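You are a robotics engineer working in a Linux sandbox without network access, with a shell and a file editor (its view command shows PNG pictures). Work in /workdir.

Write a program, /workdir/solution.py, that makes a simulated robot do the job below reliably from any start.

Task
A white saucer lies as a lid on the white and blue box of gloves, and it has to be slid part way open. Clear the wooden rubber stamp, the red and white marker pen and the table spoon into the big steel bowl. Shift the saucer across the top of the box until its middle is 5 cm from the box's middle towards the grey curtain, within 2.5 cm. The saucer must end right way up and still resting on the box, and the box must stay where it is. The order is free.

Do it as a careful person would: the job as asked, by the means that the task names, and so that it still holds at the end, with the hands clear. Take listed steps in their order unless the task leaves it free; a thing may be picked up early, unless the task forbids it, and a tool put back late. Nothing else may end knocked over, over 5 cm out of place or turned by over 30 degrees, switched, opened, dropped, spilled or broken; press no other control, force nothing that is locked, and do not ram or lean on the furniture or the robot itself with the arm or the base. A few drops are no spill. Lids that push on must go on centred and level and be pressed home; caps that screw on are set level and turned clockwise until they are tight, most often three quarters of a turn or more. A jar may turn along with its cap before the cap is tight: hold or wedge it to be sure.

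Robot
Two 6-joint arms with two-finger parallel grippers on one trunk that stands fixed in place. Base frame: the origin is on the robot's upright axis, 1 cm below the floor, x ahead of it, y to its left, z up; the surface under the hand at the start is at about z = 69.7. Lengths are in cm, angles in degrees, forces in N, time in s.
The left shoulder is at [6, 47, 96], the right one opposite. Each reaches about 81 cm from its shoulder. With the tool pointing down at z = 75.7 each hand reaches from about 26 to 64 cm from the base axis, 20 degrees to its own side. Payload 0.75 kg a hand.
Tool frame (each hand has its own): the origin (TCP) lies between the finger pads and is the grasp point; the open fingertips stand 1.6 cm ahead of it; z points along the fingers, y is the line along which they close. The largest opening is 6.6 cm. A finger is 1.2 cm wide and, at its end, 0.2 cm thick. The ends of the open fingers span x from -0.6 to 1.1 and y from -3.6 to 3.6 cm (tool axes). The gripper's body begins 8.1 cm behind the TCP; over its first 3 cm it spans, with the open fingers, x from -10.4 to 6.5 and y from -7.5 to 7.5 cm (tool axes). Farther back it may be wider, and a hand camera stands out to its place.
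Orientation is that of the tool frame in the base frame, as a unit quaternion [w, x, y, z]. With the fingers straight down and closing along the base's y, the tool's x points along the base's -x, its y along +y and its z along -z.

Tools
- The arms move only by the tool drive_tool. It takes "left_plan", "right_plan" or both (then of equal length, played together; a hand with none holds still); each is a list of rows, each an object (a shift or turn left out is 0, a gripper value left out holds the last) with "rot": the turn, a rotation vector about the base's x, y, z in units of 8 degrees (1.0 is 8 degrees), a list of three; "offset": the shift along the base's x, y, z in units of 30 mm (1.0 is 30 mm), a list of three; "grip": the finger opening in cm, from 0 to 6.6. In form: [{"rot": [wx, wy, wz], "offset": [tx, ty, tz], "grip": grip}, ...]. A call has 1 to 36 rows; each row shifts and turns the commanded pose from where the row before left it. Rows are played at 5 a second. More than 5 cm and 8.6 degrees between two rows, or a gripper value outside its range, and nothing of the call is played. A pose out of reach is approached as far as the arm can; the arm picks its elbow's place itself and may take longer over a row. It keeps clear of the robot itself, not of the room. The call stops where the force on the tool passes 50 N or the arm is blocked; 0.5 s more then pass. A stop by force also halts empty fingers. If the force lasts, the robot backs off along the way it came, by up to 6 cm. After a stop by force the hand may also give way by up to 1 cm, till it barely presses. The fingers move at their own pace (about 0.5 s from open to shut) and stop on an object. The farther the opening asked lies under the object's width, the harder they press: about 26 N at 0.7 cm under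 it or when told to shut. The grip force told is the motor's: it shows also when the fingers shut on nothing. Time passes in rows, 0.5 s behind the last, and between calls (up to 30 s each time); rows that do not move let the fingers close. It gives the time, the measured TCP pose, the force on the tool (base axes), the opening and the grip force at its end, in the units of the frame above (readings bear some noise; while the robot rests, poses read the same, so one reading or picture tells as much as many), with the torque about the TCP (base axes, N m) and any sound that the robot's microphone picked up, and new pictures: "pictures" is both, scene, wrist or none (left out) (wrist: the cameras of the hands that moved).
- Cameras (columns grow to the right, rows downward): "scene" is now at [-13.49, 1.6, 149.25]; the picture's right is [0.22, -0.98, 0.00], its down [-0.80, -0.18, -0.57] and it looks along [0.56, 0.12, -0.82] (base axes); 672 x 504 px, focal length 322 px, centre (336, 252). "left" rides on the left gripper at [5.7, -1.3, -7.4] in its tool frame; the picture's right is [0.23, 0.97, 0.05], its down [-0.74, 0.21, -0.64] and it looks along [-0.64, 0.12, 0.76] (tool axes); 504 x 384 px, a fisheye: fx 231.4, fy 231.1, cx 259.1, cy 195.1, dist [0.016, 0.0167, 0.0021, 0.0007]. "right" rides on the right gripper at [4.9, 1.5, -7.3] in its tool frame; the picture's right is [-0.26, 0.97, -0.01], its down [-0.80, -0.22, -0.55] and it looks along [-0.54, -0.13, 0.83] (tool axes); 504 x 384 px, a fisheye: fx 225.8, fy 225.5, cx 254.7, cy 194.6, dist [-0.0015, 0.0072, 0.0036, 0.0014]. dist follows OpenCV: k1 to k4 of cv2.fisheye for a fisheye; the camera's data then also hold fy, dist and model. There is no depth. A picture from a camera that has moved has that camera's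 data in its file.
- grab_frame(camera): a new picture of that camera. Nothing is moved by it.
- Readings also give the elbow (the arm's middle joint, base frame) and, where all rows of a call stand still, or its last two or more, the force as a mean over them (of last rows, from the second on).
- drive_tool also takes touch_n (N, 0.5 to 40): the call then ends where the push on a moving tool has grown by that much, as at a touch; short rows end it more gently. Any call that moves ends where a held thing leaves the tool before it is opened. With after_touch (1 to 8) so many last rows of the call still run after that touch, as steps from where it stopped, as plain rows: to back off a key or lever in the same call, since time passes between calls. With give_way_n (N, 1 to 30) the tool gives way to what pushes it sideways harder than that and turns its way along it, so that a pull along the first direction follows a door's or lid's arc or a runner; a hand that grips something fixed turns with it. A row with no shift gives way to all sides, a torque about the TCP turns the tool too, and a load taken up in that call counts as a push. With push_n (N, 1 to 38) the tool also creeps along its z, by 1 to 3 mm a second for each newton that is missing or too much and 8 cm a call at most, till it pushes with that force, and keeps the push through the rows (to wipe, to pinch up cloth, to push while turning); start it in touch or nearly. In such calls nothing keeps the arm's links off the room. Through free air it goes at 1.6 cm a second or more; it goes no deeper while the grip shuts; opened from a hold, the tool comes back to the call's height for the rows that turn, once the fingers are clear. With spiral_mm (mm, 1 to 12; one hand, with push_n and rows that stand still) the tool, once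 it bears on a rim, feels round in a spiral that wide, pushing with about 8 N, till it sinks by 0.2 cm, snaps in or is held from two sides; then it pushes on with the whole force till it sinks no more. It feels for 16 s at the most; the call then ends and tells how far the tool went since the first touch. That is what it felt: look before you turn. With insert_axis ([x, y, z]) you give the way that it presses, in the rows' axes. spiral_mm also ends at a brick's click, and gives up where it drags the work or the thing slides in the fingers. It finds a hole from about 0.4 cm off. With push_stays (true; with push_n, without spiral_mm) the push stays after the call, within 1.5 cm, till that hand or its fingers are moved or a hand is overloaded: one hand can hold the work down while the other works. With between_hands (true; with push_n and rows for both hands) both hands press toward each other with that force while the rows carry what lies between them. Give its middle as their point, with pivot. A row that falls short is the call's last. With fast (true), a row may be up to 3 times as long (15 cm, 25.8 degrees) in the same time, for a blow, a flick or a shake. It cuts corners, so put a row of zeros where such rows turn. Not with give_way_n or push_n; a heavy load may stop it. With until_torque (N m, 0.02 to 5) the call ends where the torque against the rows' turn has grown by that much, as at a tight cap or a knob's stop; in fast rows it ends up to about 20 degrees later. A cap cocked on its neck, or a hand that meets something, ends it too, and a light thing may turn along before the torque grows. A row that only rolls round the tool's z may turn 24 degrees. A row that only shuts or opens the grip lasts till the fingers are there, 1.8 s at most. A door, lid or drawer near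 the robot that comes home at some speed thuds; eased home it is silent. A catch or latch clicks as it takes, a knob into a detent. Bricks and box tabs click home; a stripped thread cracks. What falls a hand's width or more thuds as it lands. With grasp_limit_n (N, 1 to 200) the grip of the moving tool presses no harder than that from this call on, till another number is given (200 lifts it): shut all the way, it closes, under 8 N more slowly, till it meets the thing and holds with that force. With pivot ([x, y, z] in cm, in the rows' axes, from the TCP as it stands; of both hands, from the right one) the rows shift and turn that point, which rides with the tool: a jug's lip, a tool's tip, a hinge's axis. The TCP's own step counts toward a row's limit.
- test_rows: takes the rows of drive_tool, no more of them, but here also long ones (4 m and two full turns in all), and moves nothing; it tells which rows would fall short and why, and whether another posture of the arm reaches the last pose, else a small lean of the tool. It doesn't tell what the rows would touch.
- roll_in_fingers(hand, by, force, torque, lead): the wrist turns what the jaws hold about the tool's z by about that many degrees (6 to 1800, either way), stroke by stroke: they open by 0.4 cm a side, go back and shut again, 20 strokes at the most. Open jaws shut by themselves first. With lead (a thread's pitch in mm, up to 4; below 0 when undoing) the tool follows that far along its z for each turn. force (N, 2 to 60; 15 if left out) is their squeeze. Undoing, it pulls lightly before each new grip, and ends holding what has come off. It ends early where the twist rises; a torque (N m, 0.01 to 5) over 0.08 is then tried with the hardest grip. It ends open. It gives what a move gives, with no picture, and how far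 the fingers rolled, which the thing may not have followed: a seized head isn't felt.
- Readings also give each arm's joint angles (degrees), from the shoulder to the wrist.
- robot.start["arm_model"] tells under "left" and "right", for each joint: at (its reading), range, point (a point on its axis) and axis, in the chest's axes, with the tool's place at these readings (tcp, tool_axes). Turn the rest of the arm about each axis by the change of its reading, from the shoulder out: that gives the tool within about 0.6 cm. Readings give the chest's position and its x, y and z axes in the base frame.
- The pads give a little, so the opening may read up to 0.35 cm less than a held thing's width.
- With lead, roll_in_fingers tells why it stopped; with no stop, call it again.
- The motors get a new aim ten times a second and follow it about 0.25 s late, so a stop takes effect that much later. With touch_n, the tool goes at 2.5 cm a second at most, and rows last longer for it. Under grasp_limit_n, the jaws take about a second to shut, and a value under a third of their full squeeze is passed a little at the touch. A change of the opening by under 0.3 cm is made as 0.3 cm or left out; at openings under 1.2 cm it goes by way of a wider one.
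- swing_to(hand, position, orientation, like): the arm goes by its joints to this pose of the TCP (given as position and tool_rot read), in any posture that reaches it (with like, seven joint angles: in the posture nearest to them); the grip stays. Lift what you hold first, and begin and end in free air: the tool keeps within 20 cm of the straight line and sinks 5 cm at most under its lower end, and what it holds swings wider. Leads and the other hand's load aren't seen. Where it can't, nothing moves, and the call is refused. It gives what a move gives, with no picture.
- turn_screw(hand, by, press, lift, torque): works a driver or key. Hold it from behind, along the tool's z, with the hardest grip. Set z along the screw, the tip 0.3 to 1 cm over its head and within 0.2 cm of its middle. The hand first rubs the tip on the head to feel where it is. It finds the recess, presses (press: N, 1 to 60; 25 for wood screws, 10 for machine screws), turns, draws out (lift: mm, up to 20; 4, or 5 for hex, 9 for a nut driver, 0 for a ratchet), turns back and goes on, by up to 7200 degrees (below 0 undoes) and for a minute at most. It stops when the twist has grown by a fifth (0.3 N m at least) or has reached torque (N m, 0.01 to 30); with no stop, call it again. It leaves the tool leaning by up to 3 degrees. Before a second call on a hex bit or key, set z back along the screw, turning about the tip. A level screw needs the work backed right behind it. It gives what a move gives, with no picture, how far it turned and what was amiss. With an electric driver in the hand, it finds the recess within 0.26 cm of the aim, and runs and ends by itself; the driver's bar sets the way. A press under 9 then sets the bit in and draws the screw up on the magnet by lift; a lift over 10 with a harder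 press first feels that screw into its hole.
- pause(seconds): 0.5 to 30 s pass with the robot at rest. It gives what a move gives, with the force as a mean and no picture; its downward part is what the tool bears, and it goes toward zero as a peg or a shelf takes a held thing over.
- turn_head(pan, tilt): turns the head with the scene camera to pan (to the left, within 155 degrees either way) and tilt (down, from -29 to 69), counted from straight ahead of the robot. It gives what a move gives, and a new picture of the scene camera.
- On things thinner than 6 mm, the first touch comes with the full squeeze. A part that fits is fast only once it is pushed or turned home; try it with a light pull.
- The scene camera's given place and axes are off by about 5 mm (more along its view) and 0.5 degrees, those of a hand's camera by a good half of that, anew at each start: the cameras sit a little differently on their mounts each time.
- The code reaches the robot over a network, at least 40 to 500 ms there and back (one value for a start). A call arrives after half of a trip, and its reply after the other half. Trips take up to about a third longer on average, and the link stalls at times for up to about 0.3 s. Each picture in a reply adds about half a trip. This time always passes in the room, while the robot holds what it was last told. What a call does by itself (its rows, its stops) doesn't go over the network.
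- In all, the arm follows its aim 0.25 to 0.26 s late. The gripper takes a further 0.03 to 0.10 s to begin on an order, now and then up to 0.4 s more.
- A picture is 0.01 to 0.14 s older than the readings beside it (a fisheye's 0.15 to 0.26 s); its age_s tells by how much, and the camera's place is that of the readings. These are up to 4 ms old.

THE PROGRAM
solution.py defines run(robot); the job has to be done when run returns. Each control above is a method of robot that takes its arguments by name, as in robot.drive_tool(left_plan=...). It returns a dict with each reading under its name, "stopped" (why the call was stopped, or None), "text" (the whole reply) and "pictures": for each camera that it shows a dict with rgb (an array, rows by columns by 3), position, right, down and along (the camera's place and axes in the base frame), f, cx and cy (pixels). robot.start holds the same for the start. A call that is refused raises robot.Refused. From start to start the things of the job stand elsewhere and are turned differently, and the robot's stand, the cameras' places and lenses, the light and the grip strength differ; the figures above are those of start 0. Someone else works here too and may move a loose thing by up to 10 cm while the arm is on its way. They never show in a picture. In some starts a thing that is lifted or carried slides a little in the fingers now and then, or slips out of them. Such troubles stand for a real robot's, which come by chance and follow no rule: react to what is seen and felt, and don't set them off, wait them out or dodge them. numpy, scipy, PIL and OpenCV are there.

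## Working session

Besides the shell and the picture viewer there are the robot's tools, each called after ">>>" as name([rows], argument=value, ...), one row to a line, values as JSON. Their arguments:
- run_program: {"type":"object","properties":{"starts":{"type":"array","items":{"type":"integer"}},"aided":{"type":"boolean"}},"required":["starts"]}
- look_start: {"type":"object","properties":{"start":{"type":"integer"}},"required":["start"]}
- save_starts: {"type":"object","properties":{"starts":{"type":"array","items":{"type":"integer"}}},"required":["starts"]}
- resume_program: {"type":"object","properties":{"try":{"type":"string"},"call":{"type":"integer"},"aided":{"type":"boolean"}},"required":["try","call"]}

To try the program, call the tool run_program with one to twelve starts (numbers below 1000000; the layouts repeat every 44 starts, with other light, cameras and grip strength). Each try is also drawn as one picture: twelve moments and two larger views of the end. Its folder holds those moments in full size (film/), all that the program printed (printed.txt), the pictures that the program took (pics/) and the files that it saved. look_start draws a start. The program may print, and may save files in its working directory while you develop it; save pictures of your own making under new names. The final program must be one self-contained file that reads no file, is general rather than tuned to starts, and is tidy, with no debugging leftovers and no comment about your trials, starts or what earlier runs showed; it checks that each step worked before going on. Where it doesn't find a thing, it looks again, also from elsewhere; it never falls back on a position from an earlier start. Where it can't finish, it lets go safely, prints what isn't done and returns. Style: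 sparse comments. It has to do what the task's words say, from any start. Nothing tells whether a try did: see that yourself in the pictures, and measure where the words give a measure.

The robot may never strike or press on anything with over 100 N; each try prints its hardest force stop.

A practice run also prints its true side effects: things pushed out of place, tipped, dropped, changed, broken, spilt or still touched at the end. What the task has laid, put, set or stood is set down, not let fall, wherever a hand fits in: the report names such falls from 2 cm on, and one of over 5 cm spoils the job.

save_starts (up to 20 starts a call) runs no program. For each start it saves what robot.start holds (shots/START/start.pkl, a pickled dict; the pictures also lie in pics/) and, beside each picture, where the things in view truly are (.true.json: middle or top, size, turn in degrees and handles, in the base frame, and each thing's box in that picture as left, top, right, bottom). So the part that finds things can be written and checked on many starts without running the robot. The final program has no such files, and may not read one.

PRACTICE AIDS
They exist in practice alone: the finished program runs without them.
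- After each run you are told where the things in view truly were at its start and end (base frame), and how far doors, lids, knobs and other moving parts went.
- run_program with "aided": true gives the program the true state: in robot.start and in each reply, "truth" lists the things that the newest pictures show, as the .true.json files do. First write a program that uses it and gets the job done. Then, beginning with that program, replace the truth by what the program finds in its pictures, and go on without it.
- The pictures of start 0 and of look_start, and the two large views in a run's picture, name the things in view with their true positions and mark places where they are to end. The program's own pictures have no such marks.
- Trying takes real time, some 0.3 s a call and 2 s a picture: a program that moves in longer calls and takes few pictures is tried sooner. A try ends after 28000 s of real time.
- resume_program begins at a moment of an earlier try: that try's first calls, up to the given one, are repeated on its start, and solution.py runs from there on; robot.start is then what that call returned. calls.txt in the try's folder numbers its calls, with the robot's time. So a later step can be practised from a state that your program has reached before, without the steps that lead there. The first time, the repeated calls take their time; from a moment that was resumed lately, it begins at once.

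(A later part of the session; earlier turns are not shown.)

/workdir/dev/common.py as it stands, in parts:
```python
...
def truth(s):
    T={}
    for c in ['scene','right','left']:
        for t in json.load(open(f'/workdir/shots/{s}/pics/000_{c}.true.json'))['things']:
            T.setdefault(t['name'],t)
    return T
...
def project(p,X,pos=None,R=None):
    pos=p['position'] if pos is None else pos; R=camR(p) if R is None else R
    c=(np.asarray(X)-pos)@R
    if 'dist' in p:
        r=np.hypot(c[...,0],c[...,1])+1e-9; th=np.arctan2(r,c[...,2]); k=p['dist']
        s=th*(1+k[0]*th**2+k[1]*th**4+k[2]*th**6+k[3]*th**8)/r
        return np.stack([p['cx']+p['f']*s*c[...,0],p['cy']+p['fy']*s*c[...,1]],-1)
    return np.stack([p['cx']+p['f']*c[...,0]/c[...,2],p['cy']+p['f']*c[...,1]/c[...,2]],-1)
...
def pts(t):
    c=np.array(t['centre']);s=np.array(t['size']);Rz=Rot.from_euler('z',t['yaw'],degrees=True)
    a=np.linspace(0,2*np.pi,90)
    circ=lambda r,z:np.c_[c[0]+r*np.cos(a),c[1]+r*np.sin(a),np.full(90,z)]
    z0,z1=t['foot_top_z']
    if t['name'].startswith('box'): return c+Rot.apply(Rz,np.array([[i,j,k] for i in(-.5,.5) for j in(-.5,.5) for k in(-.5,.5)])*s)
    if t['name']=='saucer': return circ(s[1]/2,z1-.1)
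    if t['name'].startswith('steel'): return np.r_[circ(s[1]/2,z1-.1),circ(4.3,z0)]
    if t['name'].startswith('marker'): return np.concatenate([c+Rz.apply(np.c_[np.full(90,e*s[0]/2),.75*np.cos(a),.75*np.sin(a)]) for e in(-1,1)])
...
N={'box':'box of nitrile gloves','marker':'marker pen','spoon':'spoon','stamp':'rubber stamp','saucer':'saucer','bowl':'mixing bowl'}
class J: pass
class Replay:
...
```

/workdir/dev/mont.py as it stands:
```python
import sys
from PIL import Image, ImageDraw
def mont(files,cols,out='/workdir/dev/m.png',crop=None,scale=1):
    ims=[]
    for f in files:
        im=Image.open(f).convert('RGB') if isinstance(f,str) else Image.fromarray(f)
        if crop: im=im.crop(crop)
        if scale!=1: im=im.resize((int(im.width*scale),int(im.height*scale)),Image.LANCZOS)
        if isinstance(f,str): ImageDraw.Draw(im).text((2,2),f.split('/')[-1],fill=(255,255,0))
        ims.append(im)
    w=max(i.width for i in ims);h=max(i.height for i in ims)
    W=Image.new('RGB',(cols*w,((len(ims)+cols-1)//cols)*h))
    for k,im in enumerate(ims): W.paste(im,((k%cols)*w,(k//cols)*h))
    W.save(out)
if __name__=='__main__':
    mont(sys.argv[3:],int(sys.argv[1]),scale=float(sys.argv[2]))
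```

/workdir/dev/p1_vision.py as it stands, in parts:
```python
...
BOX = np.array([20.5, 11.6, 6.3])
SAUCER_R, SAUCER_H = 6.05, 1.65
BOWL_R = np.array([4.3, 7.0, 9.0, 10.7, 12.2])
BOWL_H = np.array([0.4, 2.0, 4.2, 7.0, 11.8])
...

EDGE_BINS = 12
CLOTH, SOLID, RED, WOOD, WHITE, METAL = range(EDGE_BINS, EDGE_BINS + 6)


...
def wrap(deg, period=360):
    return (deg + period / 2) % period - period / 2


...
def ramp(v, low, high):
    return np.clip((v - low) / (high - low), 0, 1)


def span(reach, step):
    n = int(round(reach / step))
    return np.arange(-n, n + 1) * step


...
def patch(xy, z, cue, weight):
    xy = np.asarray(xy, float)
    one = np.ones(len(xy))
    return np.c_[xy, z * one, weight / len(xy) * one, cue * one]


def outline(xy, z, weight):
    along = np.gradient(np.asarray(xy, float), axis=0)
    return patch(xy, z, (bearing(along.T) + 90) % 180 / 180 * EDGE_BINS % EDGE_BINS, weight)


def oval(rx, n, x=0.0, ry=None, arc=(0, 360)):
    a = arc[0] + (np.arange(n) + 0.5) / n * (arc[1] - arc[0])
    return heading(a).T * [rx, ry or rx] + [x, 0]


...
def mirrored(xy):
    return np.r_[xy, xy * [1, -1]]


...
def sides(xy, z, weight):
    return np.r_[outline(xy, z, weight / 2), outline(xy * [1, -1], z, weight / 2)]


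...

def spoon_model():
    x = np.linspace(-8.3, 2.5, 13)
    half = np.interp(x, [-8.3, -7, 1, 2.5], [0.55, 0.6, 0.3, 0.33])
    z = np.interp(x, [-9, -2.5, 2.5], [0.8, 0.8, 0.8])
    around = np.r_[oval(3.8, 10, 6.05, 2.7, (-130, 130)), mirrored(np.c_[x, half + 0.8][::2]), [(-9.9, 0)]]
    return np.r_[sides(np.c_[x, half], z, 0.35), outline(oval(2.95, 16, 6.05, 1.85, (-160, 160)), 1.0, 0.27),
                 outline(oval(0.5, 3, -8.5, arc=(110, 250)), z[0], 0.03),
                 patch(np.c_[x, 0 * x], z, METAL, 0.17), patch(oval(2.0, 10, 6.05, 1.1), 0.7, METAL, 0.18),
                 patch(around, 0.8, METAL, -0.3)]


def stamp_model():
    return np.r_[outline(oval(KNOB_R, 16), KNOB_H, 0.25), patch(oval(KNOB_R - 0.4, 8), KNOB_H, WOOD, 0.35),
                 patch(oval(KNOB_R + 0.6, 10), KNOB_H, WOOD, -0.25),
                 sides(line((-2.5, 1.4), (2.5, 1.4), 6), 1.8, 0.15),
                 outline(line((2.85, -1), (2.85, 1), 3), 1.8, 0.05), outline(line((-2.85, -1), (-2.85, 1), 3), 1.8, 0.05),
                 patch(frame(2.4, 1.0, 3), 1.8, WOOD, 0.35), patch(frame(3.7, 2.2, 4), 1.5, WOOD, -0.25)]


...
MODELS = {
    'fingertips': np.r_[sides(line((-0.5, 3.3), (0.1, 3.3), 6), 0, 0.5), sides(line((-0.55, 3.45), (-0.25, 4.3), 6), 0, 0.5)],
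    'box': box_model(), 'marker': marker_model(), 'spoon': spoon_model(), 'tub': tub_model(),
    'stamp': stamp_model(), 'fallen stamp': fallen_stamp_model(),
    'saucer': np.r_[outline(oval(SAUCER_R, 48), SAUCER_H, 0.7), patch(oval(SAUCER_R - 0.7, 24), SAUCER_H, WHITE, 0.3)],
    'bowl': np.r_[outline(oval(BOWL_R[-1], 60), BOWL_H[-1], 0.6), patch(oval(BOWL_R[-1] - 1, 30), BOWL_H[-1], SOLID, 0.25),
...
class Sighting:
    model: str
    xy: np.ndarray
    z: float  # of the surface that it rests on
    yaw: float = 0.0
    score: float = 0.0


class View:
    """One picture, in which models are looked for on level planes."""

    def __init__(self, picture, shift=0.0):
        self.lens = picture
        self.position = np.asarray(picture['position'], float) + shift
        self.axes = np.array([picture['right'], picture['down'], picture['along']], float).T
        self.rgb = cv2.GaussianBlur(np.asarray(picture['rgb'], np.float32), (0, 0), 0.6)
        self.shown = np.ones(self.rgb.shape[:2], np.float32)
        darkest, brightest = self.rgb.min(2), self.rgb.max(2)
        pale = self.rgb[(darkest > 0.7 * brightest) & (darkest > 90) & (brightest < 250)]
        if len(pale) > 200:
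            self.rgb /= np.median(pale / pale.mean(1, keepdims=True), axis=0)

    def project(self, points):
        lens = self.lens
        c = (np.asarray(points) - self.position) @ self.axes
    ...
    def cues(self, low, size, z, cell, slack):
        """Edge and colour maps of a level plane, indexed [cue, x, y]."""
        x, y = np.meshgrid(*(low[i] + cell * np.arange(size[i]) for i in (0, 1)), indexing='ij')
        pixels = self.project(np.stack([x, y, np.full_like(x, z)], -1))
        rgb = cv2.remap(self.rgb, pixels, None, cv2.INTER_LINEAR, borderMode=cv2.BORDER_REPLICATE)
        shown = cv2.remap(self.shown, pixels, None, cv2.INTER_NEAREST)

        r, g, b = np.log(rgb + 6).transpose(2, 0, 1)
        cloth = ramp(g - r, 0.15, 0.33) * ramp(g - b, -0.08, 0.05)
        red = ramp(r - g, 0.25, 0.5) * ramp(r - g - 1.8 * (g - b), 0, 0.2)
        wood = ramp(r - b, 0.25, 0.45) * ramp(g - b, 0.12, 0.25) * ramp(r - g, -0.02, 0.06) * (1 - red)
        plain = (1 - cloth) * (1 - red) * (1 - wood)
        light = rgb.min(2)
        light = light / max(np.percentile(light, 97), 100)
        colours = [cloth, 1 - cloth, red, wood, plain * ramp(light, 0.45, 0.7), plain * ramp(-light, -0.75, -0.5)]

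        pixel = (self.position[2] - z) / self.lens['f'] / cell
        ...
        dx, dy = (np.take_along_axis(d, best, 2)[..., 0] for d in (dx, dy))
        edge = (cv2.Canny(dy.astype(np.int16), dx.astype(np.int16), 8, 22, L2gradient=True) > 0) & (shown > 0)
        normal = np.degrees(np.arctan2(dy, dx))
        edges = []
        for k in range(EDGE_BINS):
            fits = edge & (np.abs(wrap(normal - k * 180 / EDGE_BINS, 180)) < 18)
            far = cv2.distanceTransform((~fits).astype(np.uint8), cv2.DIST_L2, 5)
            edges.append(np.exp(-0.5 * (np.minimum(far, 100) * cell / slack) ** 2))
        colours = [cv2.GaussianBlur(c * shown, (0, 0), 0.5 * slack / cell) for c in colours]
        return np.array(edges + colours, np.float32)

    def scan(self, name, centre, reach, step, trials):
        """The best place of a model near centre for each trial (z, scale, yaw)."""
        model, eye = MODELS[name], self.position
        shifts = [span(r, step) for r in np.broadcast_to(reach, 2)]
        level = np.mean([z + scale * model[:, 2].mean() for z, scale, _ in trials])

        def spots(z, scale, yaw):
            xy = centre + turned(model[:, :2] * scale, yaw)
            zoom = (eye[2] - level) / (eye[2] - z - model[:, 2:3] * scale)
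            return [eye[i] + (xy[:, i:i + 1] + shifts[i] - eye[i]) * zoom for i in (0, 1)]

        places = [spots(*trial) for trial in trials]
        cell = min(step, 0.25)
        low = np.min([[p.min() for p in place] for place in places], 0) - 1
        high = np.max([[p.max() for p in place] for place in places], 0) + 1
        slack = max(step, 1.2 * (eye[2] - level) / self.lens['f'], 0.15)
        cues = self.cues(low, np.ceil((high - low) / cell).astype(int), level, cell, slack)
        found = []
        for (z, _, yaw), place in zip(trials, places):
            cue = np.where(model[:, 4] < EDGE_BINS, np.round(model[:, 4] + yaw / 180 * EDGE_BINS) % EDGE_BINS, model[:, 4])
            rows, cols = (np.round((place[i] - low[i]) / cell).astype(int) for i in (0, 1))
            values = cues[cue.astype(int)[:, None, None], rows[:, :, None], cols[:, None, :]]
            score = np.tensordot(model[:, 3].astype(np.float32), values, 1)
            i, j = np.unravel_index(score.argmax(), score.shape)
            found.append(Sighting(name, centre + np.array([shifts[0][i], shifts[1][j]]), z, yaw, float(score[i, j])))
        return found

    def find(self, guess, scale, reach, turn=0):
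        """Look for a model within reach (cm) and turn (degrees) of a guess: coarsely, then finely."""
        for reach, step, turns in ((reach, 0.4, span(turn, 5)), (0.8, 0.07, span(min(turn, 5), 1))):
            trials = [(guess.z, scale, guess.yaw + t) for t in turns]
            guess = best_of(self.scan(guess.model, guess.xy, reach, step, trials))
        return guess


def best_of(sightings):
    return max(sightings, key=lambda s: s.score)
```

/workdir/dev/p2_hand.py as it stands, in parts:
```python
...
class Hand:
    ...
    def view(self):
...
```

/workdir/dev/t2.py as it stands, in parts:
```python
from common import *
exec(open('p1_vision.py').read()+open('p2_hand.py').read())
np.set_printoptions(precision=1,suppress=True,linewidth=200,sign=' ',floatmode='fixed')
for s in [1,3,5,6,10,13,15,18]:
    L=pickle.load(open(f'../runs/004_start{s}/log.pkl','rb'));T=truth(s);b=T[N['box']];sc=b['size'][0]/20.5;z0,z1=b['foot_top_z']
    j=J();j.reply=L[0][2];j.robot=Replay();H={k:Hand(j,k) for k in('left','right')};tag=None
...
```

```bash
cd /workdir/dev; cat >> common.py <<'E'
def cuepic(G,v,f,sc,half=(7,12),cell=.07):
    m=G['MODELS'][f.model];lv=f.z+sc*m[:,2].mean();low=f.xy-half;size=(2*np.array(half)/cell).astype(int)
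    c=v.cues(low,size,lv,cell,cell*.7)
    x,y=np.meshgrid(*(low[i]+cell*np.arange(size[i]) for i in(0,1)),indexing='ij')
    im=cv2.remap(v.lens['rgb'],v.project(np.stack([x,y,x*0+lv],-1)),None,cv2.INTER_LINEAR)
    e=(c[G['METAL']][...,None]*[0,90,255]+c[G['CLOTH']][...,None]*[0,70,0]+c[G['WHITE']][...,None]*[130,130,130]+c[G['RED']][...,None]*[200,0,0]+c[G['WOOD']][...,None]*[200,120,0])
    e=np.maximum(e,c[:12].max(0)[...,None]*[255,255,0]).clip(0,255).astype(np.uint8)
    eye=v.position;xy=f.xy+G['turned'](m[:,:2]*sc,f.yaw);q=eye[:2]+(xy-eye[:2])*(eye[2]-lv)/(eye[2]-f.z-m[:,2:3]*sc)
    for a,r in zip((q-low)/cell,m):
        if r[4]<12: cv2.circle(im,(int(a[1]+.5),int(a[0]+.5)),1,(255,0,255),-1)
    return np.vstack([im[::-1,::-1],e[::-1,::-1]])
def views(G,path):
    L=pickle.load(open(path+'/log.pkl','rb'))
    j=J();j.reply=L[0][2];j.robot=Replay();H={k:G['Hand'](j,k) for k in('left','right')};tag=None
    for n,k,r in L:
        if n=='note': tag=r
        elif n=='turn_head' or n=='grab_frame' and k['camera']=='scene': yield ('scene',),None,G['View'](r['pictures']['scene']),r
        elif n=='grab_frame':
            j.robot.r=r;h=H[k['camera']];yield tag,h,h.view(),r
        elif n=='drive_tool': j.reply=r
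E
sed -i 's/SAUCER_R, SAUCER_H = 6.05, 1.65/SAUCER_R, SAUCER_H = 6.2, 1.65/; s/10.7, 12.2\])/10.7, 12.45])/' p1_vision.py
cat > t3.py <<'E'
from common import *
from mont import mont
exec(open('p1_vision.py').read()+open('p2_hand.py').read())
ims=[]
for s in [15,18,1,5]:
    T=truth(s);b=T[N['box']];sc=b['size'][0]/20.5;z0,z1=b['foot_top_z'];t=T['spoon']
    for i,(tag,h,v,r) in enumerate(views(globals(),f'../runs/004_start{s}')):
        if tag[0]=='spoon' or i==0:
            f=v.find(Sighting('spoon',np.array(t['centre'][:2]),z1,t['yaw']),sc,4,15)
            ims.append(cuepic(globals(),v,f,sc,(5,13)))
mont(ims,3)
E
python3 t3.py
```

```text
(no output)
```

View /workdir/dev/m.png

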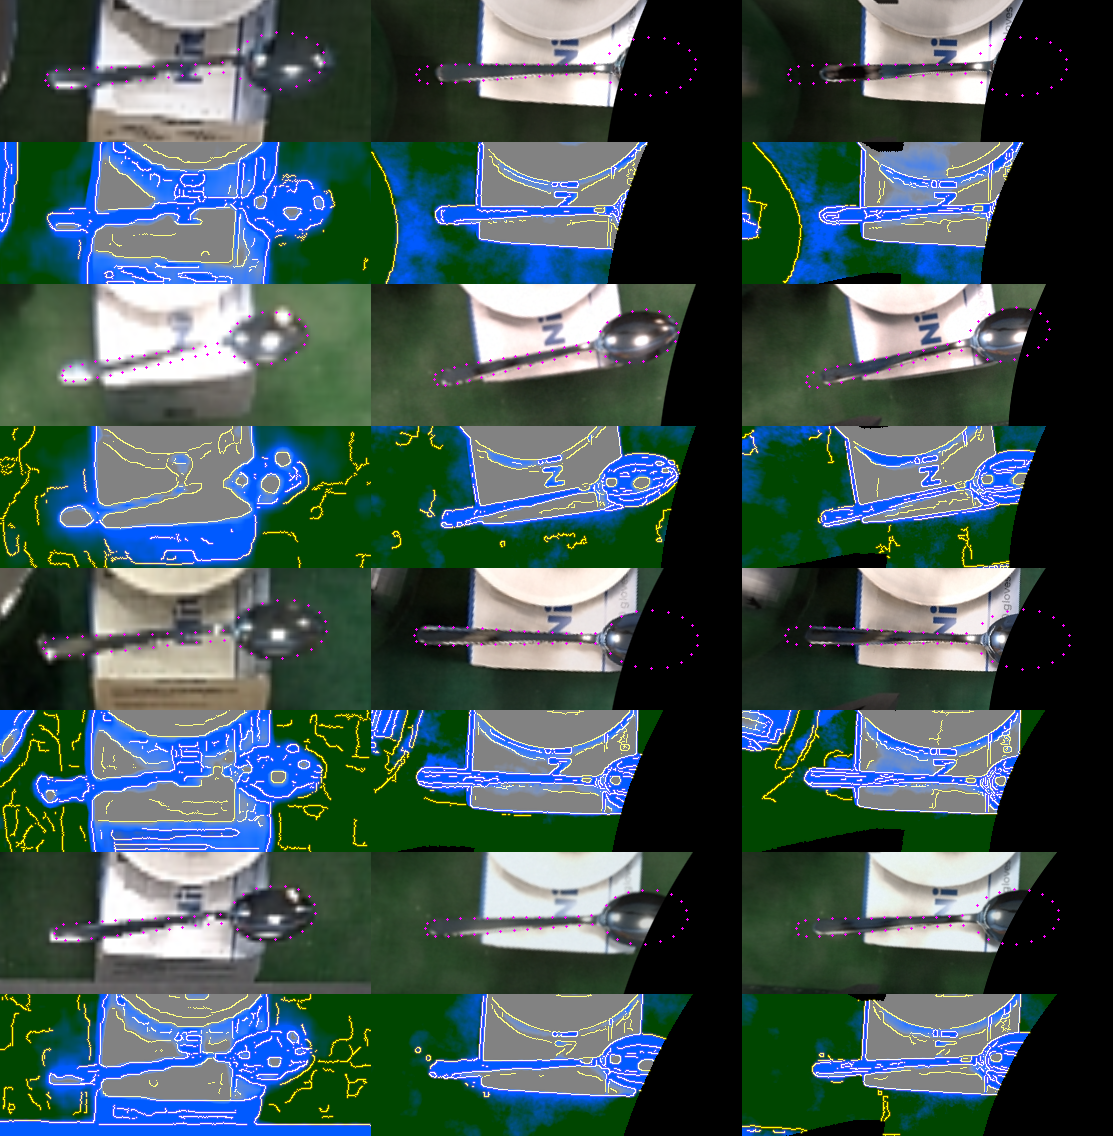

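```bash
cd /workdir/dev; python3 - <<'E'
s=open('p1_vision.py').read()
s=s.replace("""            self.rgb /= np.median(pale / pale.mean(1, keepdims=True), axis=0)
""","""            self.rgb /= np.median(pale / pale.mean(1, keepdims=True), axis=0)
        green = greenness(self.rgb)[brightest > 20]
        self.cloth_green = np.median(green[green > 0.12]) if (green > 0.12).sum() > 500 else 0.35
""")
s=s.replace("""class View:
""","""def greenness(rgb):
    r, g, b = np.log(rgb + 2).transpose(2, 0, 1)
    return (g - 0.7 * r - 0.3 * b) * ramp(g - b, -0.1, 0.0) * ramp(g - r, 0.0, 0.08)


class View:
""")
s=s.replace("cloth = ramp(g - r, 0.15, 0.33) * ramp(g - b, -0.08, 0.05)","cloth = ramp(greenness(rgb) / self.cloth_green, 0.3, 0.65)")
s=s.replace("""        colours = [cv2.GaussianBlur(c * shown, (0, 0), 0.5 * slack / cell) for c in colours]
        return np.array(edges + colours, np.float32)
""","""        colours = [cv2.GaussianBlur(c, (0, 0), 0.5 * slack / cell) for c in colours]
        return np.where(shown > 0, edges + colours, UNSEEN).astype(np.float32)
""")
s=s.replace("EDGE_BINS = 12\n","EDGE_BINS = 12\nUNSEEN = np.float32(0.4)\n")
s=s.replace("""            found.append(Sighting(name, centre + np.array([shifts[0][i], shifts[1][j]]), z, yaw, float(score[i, j])))
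""","""            weights = model[:, 3] * (values[:, i, j] != UNSEEN)
            match = weights @ values[:, i, j] / max(weights.clip(0).sum(), 0.5 * model[:, 3].clip(0).sum())
            found.append(Sighting(name, centre + np.array([shifts[0][i], shifts[1][j]]), z, yaw, score[i, j], match))
""")
s=s.replace("""    score: float = 0.0
""","""    score: float = 0.0
    match: float = 0.0  # the score's share of what the part in view could reach
""")
a=s.index('def spoon_model');b=s.index('def stamp_model')
s=s[:a]+'''def spoon_model(P=(0.6,1.1,1.5,1.2,6.05,2.95,1.85,.55,.55,.3,.3)):
    x = np.linspace(-8.3, 2.5, 13)
    half = np.interp(x, [-8.3, -5, 0, 2.5], P[7:11])
    z = np.interp(x, [-9, -5, -1, 2.5], [0.1, *P[:3]])
    return np.r_[sides(np.c_[x, half], z, 0.35), outline(oval(P[5], 16, P[4], P[6], (-160, 160)), P[3], 0.27),
                 outline(oval(0.5, 3, -8.5, arc=(110, 250)), z[0], 0.05),
                 patch(np.c_[x, 0 * x], z, METAL, 0.17), patch(oval(2.0, 10, P[4], 1.1), P[3], METAL, 0.18),
                 patch(oval(3.7, 10, P[4], 2.6, (-130, 130)), P[3], METAL, -0.15),
                 patch(np.r_[mirrored(np.c_[x, half + 0.8][::2]), [(-9.9, 0)]], 0.7, METAL, -0.15)]


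'''+s[b:]
open('p1_vision.py','w').write(s)
E
cat > t4.py <<'E'
from common import *
exec(open('p1_vision.py').read()+open('p2_hand.py').read())
D=[]
for s in [1,3,5,6,10,13,15,18]:
    T=truth(s);b=T[N['box']];sc=b['size'][0]/20.5;z0,z1=b['foot_top_z'];t=T['spoon']
    for i,(tag,h,v,r) in enumerate(views(globals(),f'../runs/004_start{s}')):
        if tag[0] in('spoon','marker') or i==0:
            f=v.find(Sighting('spoon',np.array(t['centre'][:2]),z1,t['yaw']),sc,4,15)
            D.append((v,f,sc));print(s,tag[0],f'{f.match:.2f} {wrap(f.yaw-t["yaw"]):.0f}',end=' | ')
def tot(P):
    MODELS['spoon']=spoon_model(P)
    return np.mean([best_of(v.scan('spoon',f.xy,.5,.1,[(f.z,sc,f.yaw+d) for d in span(3,1)])).score for v,f,sc in D])
P=np.array((0.6,1.1,1.5,1.2,6.05,2.95,1.85,.55,.55,.3,.3));best=tot(P)
for it in range(2):
    for i in range(len(P)):
        st=[.15,.15,.15,.2,.1,.1,.07,.05,.05,.05,.05][i]
        for d in(st,-st):
            ok=False
            while True:
                Q=P.copy();Q[i]+=d;t=tot(Q)
                if t>best: P,best,ok=Q,t,True
                else: break
            if ok: break
    print('\n',P.round(2),best)
E
time python3 t4.py
```

```text
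1 scene 0.80 2 | 1 spoon 0.89 -2 | 1 spoon 0.79 -2 | 1 marker 0.29 4 | 3 scene 0.73 -1 | 3 spoon 0.78 -1 | 3 spoon 0.83 -2 | 3 marker 0.50 13 | 5 scene 0.81 1 | 5 spoon 0.83 -1 | 5 spoon 0.89 -1 | 5 marker 0.74 -5 | 6 scene 0.74 1 | 6 spoon 0.85 -3 | 6 spoon 0.79 -3 | 6 marker 0.49 4 | 10 scene 0.72 2 | 10 spoon 0.79 -1 | 10 spoon 0.77 -2 | 10 marker 0.40 16 | 13 scene 0.81 -1 | 13 spoon 0.88 -1 | 13 spoon 0.88 -2 | 13 marker 0.83 1 | 15 scene 0.74 2 | 15 spoon 0.89 2 | 15 spoon 0.86 2 | 15 marker 0.12 9 | 18 scene 0.64 1 | 18 spoon 0.80 4 | 18 spoon 0.86 4 | 18 marker 0.77 -2 | 
 [0.45 1.1  1.65 1.   6.05 2.85 1.78 0.55 0.4  0.25 0.25] 0.6634011

 [0.45 1.1  1.65 1.   6.05 2.85 1.78 0.55 0.4  0.25 0.25] 0.6634011
real	0m26.750s
user	0m25.186s
sys	0m1.079s
```

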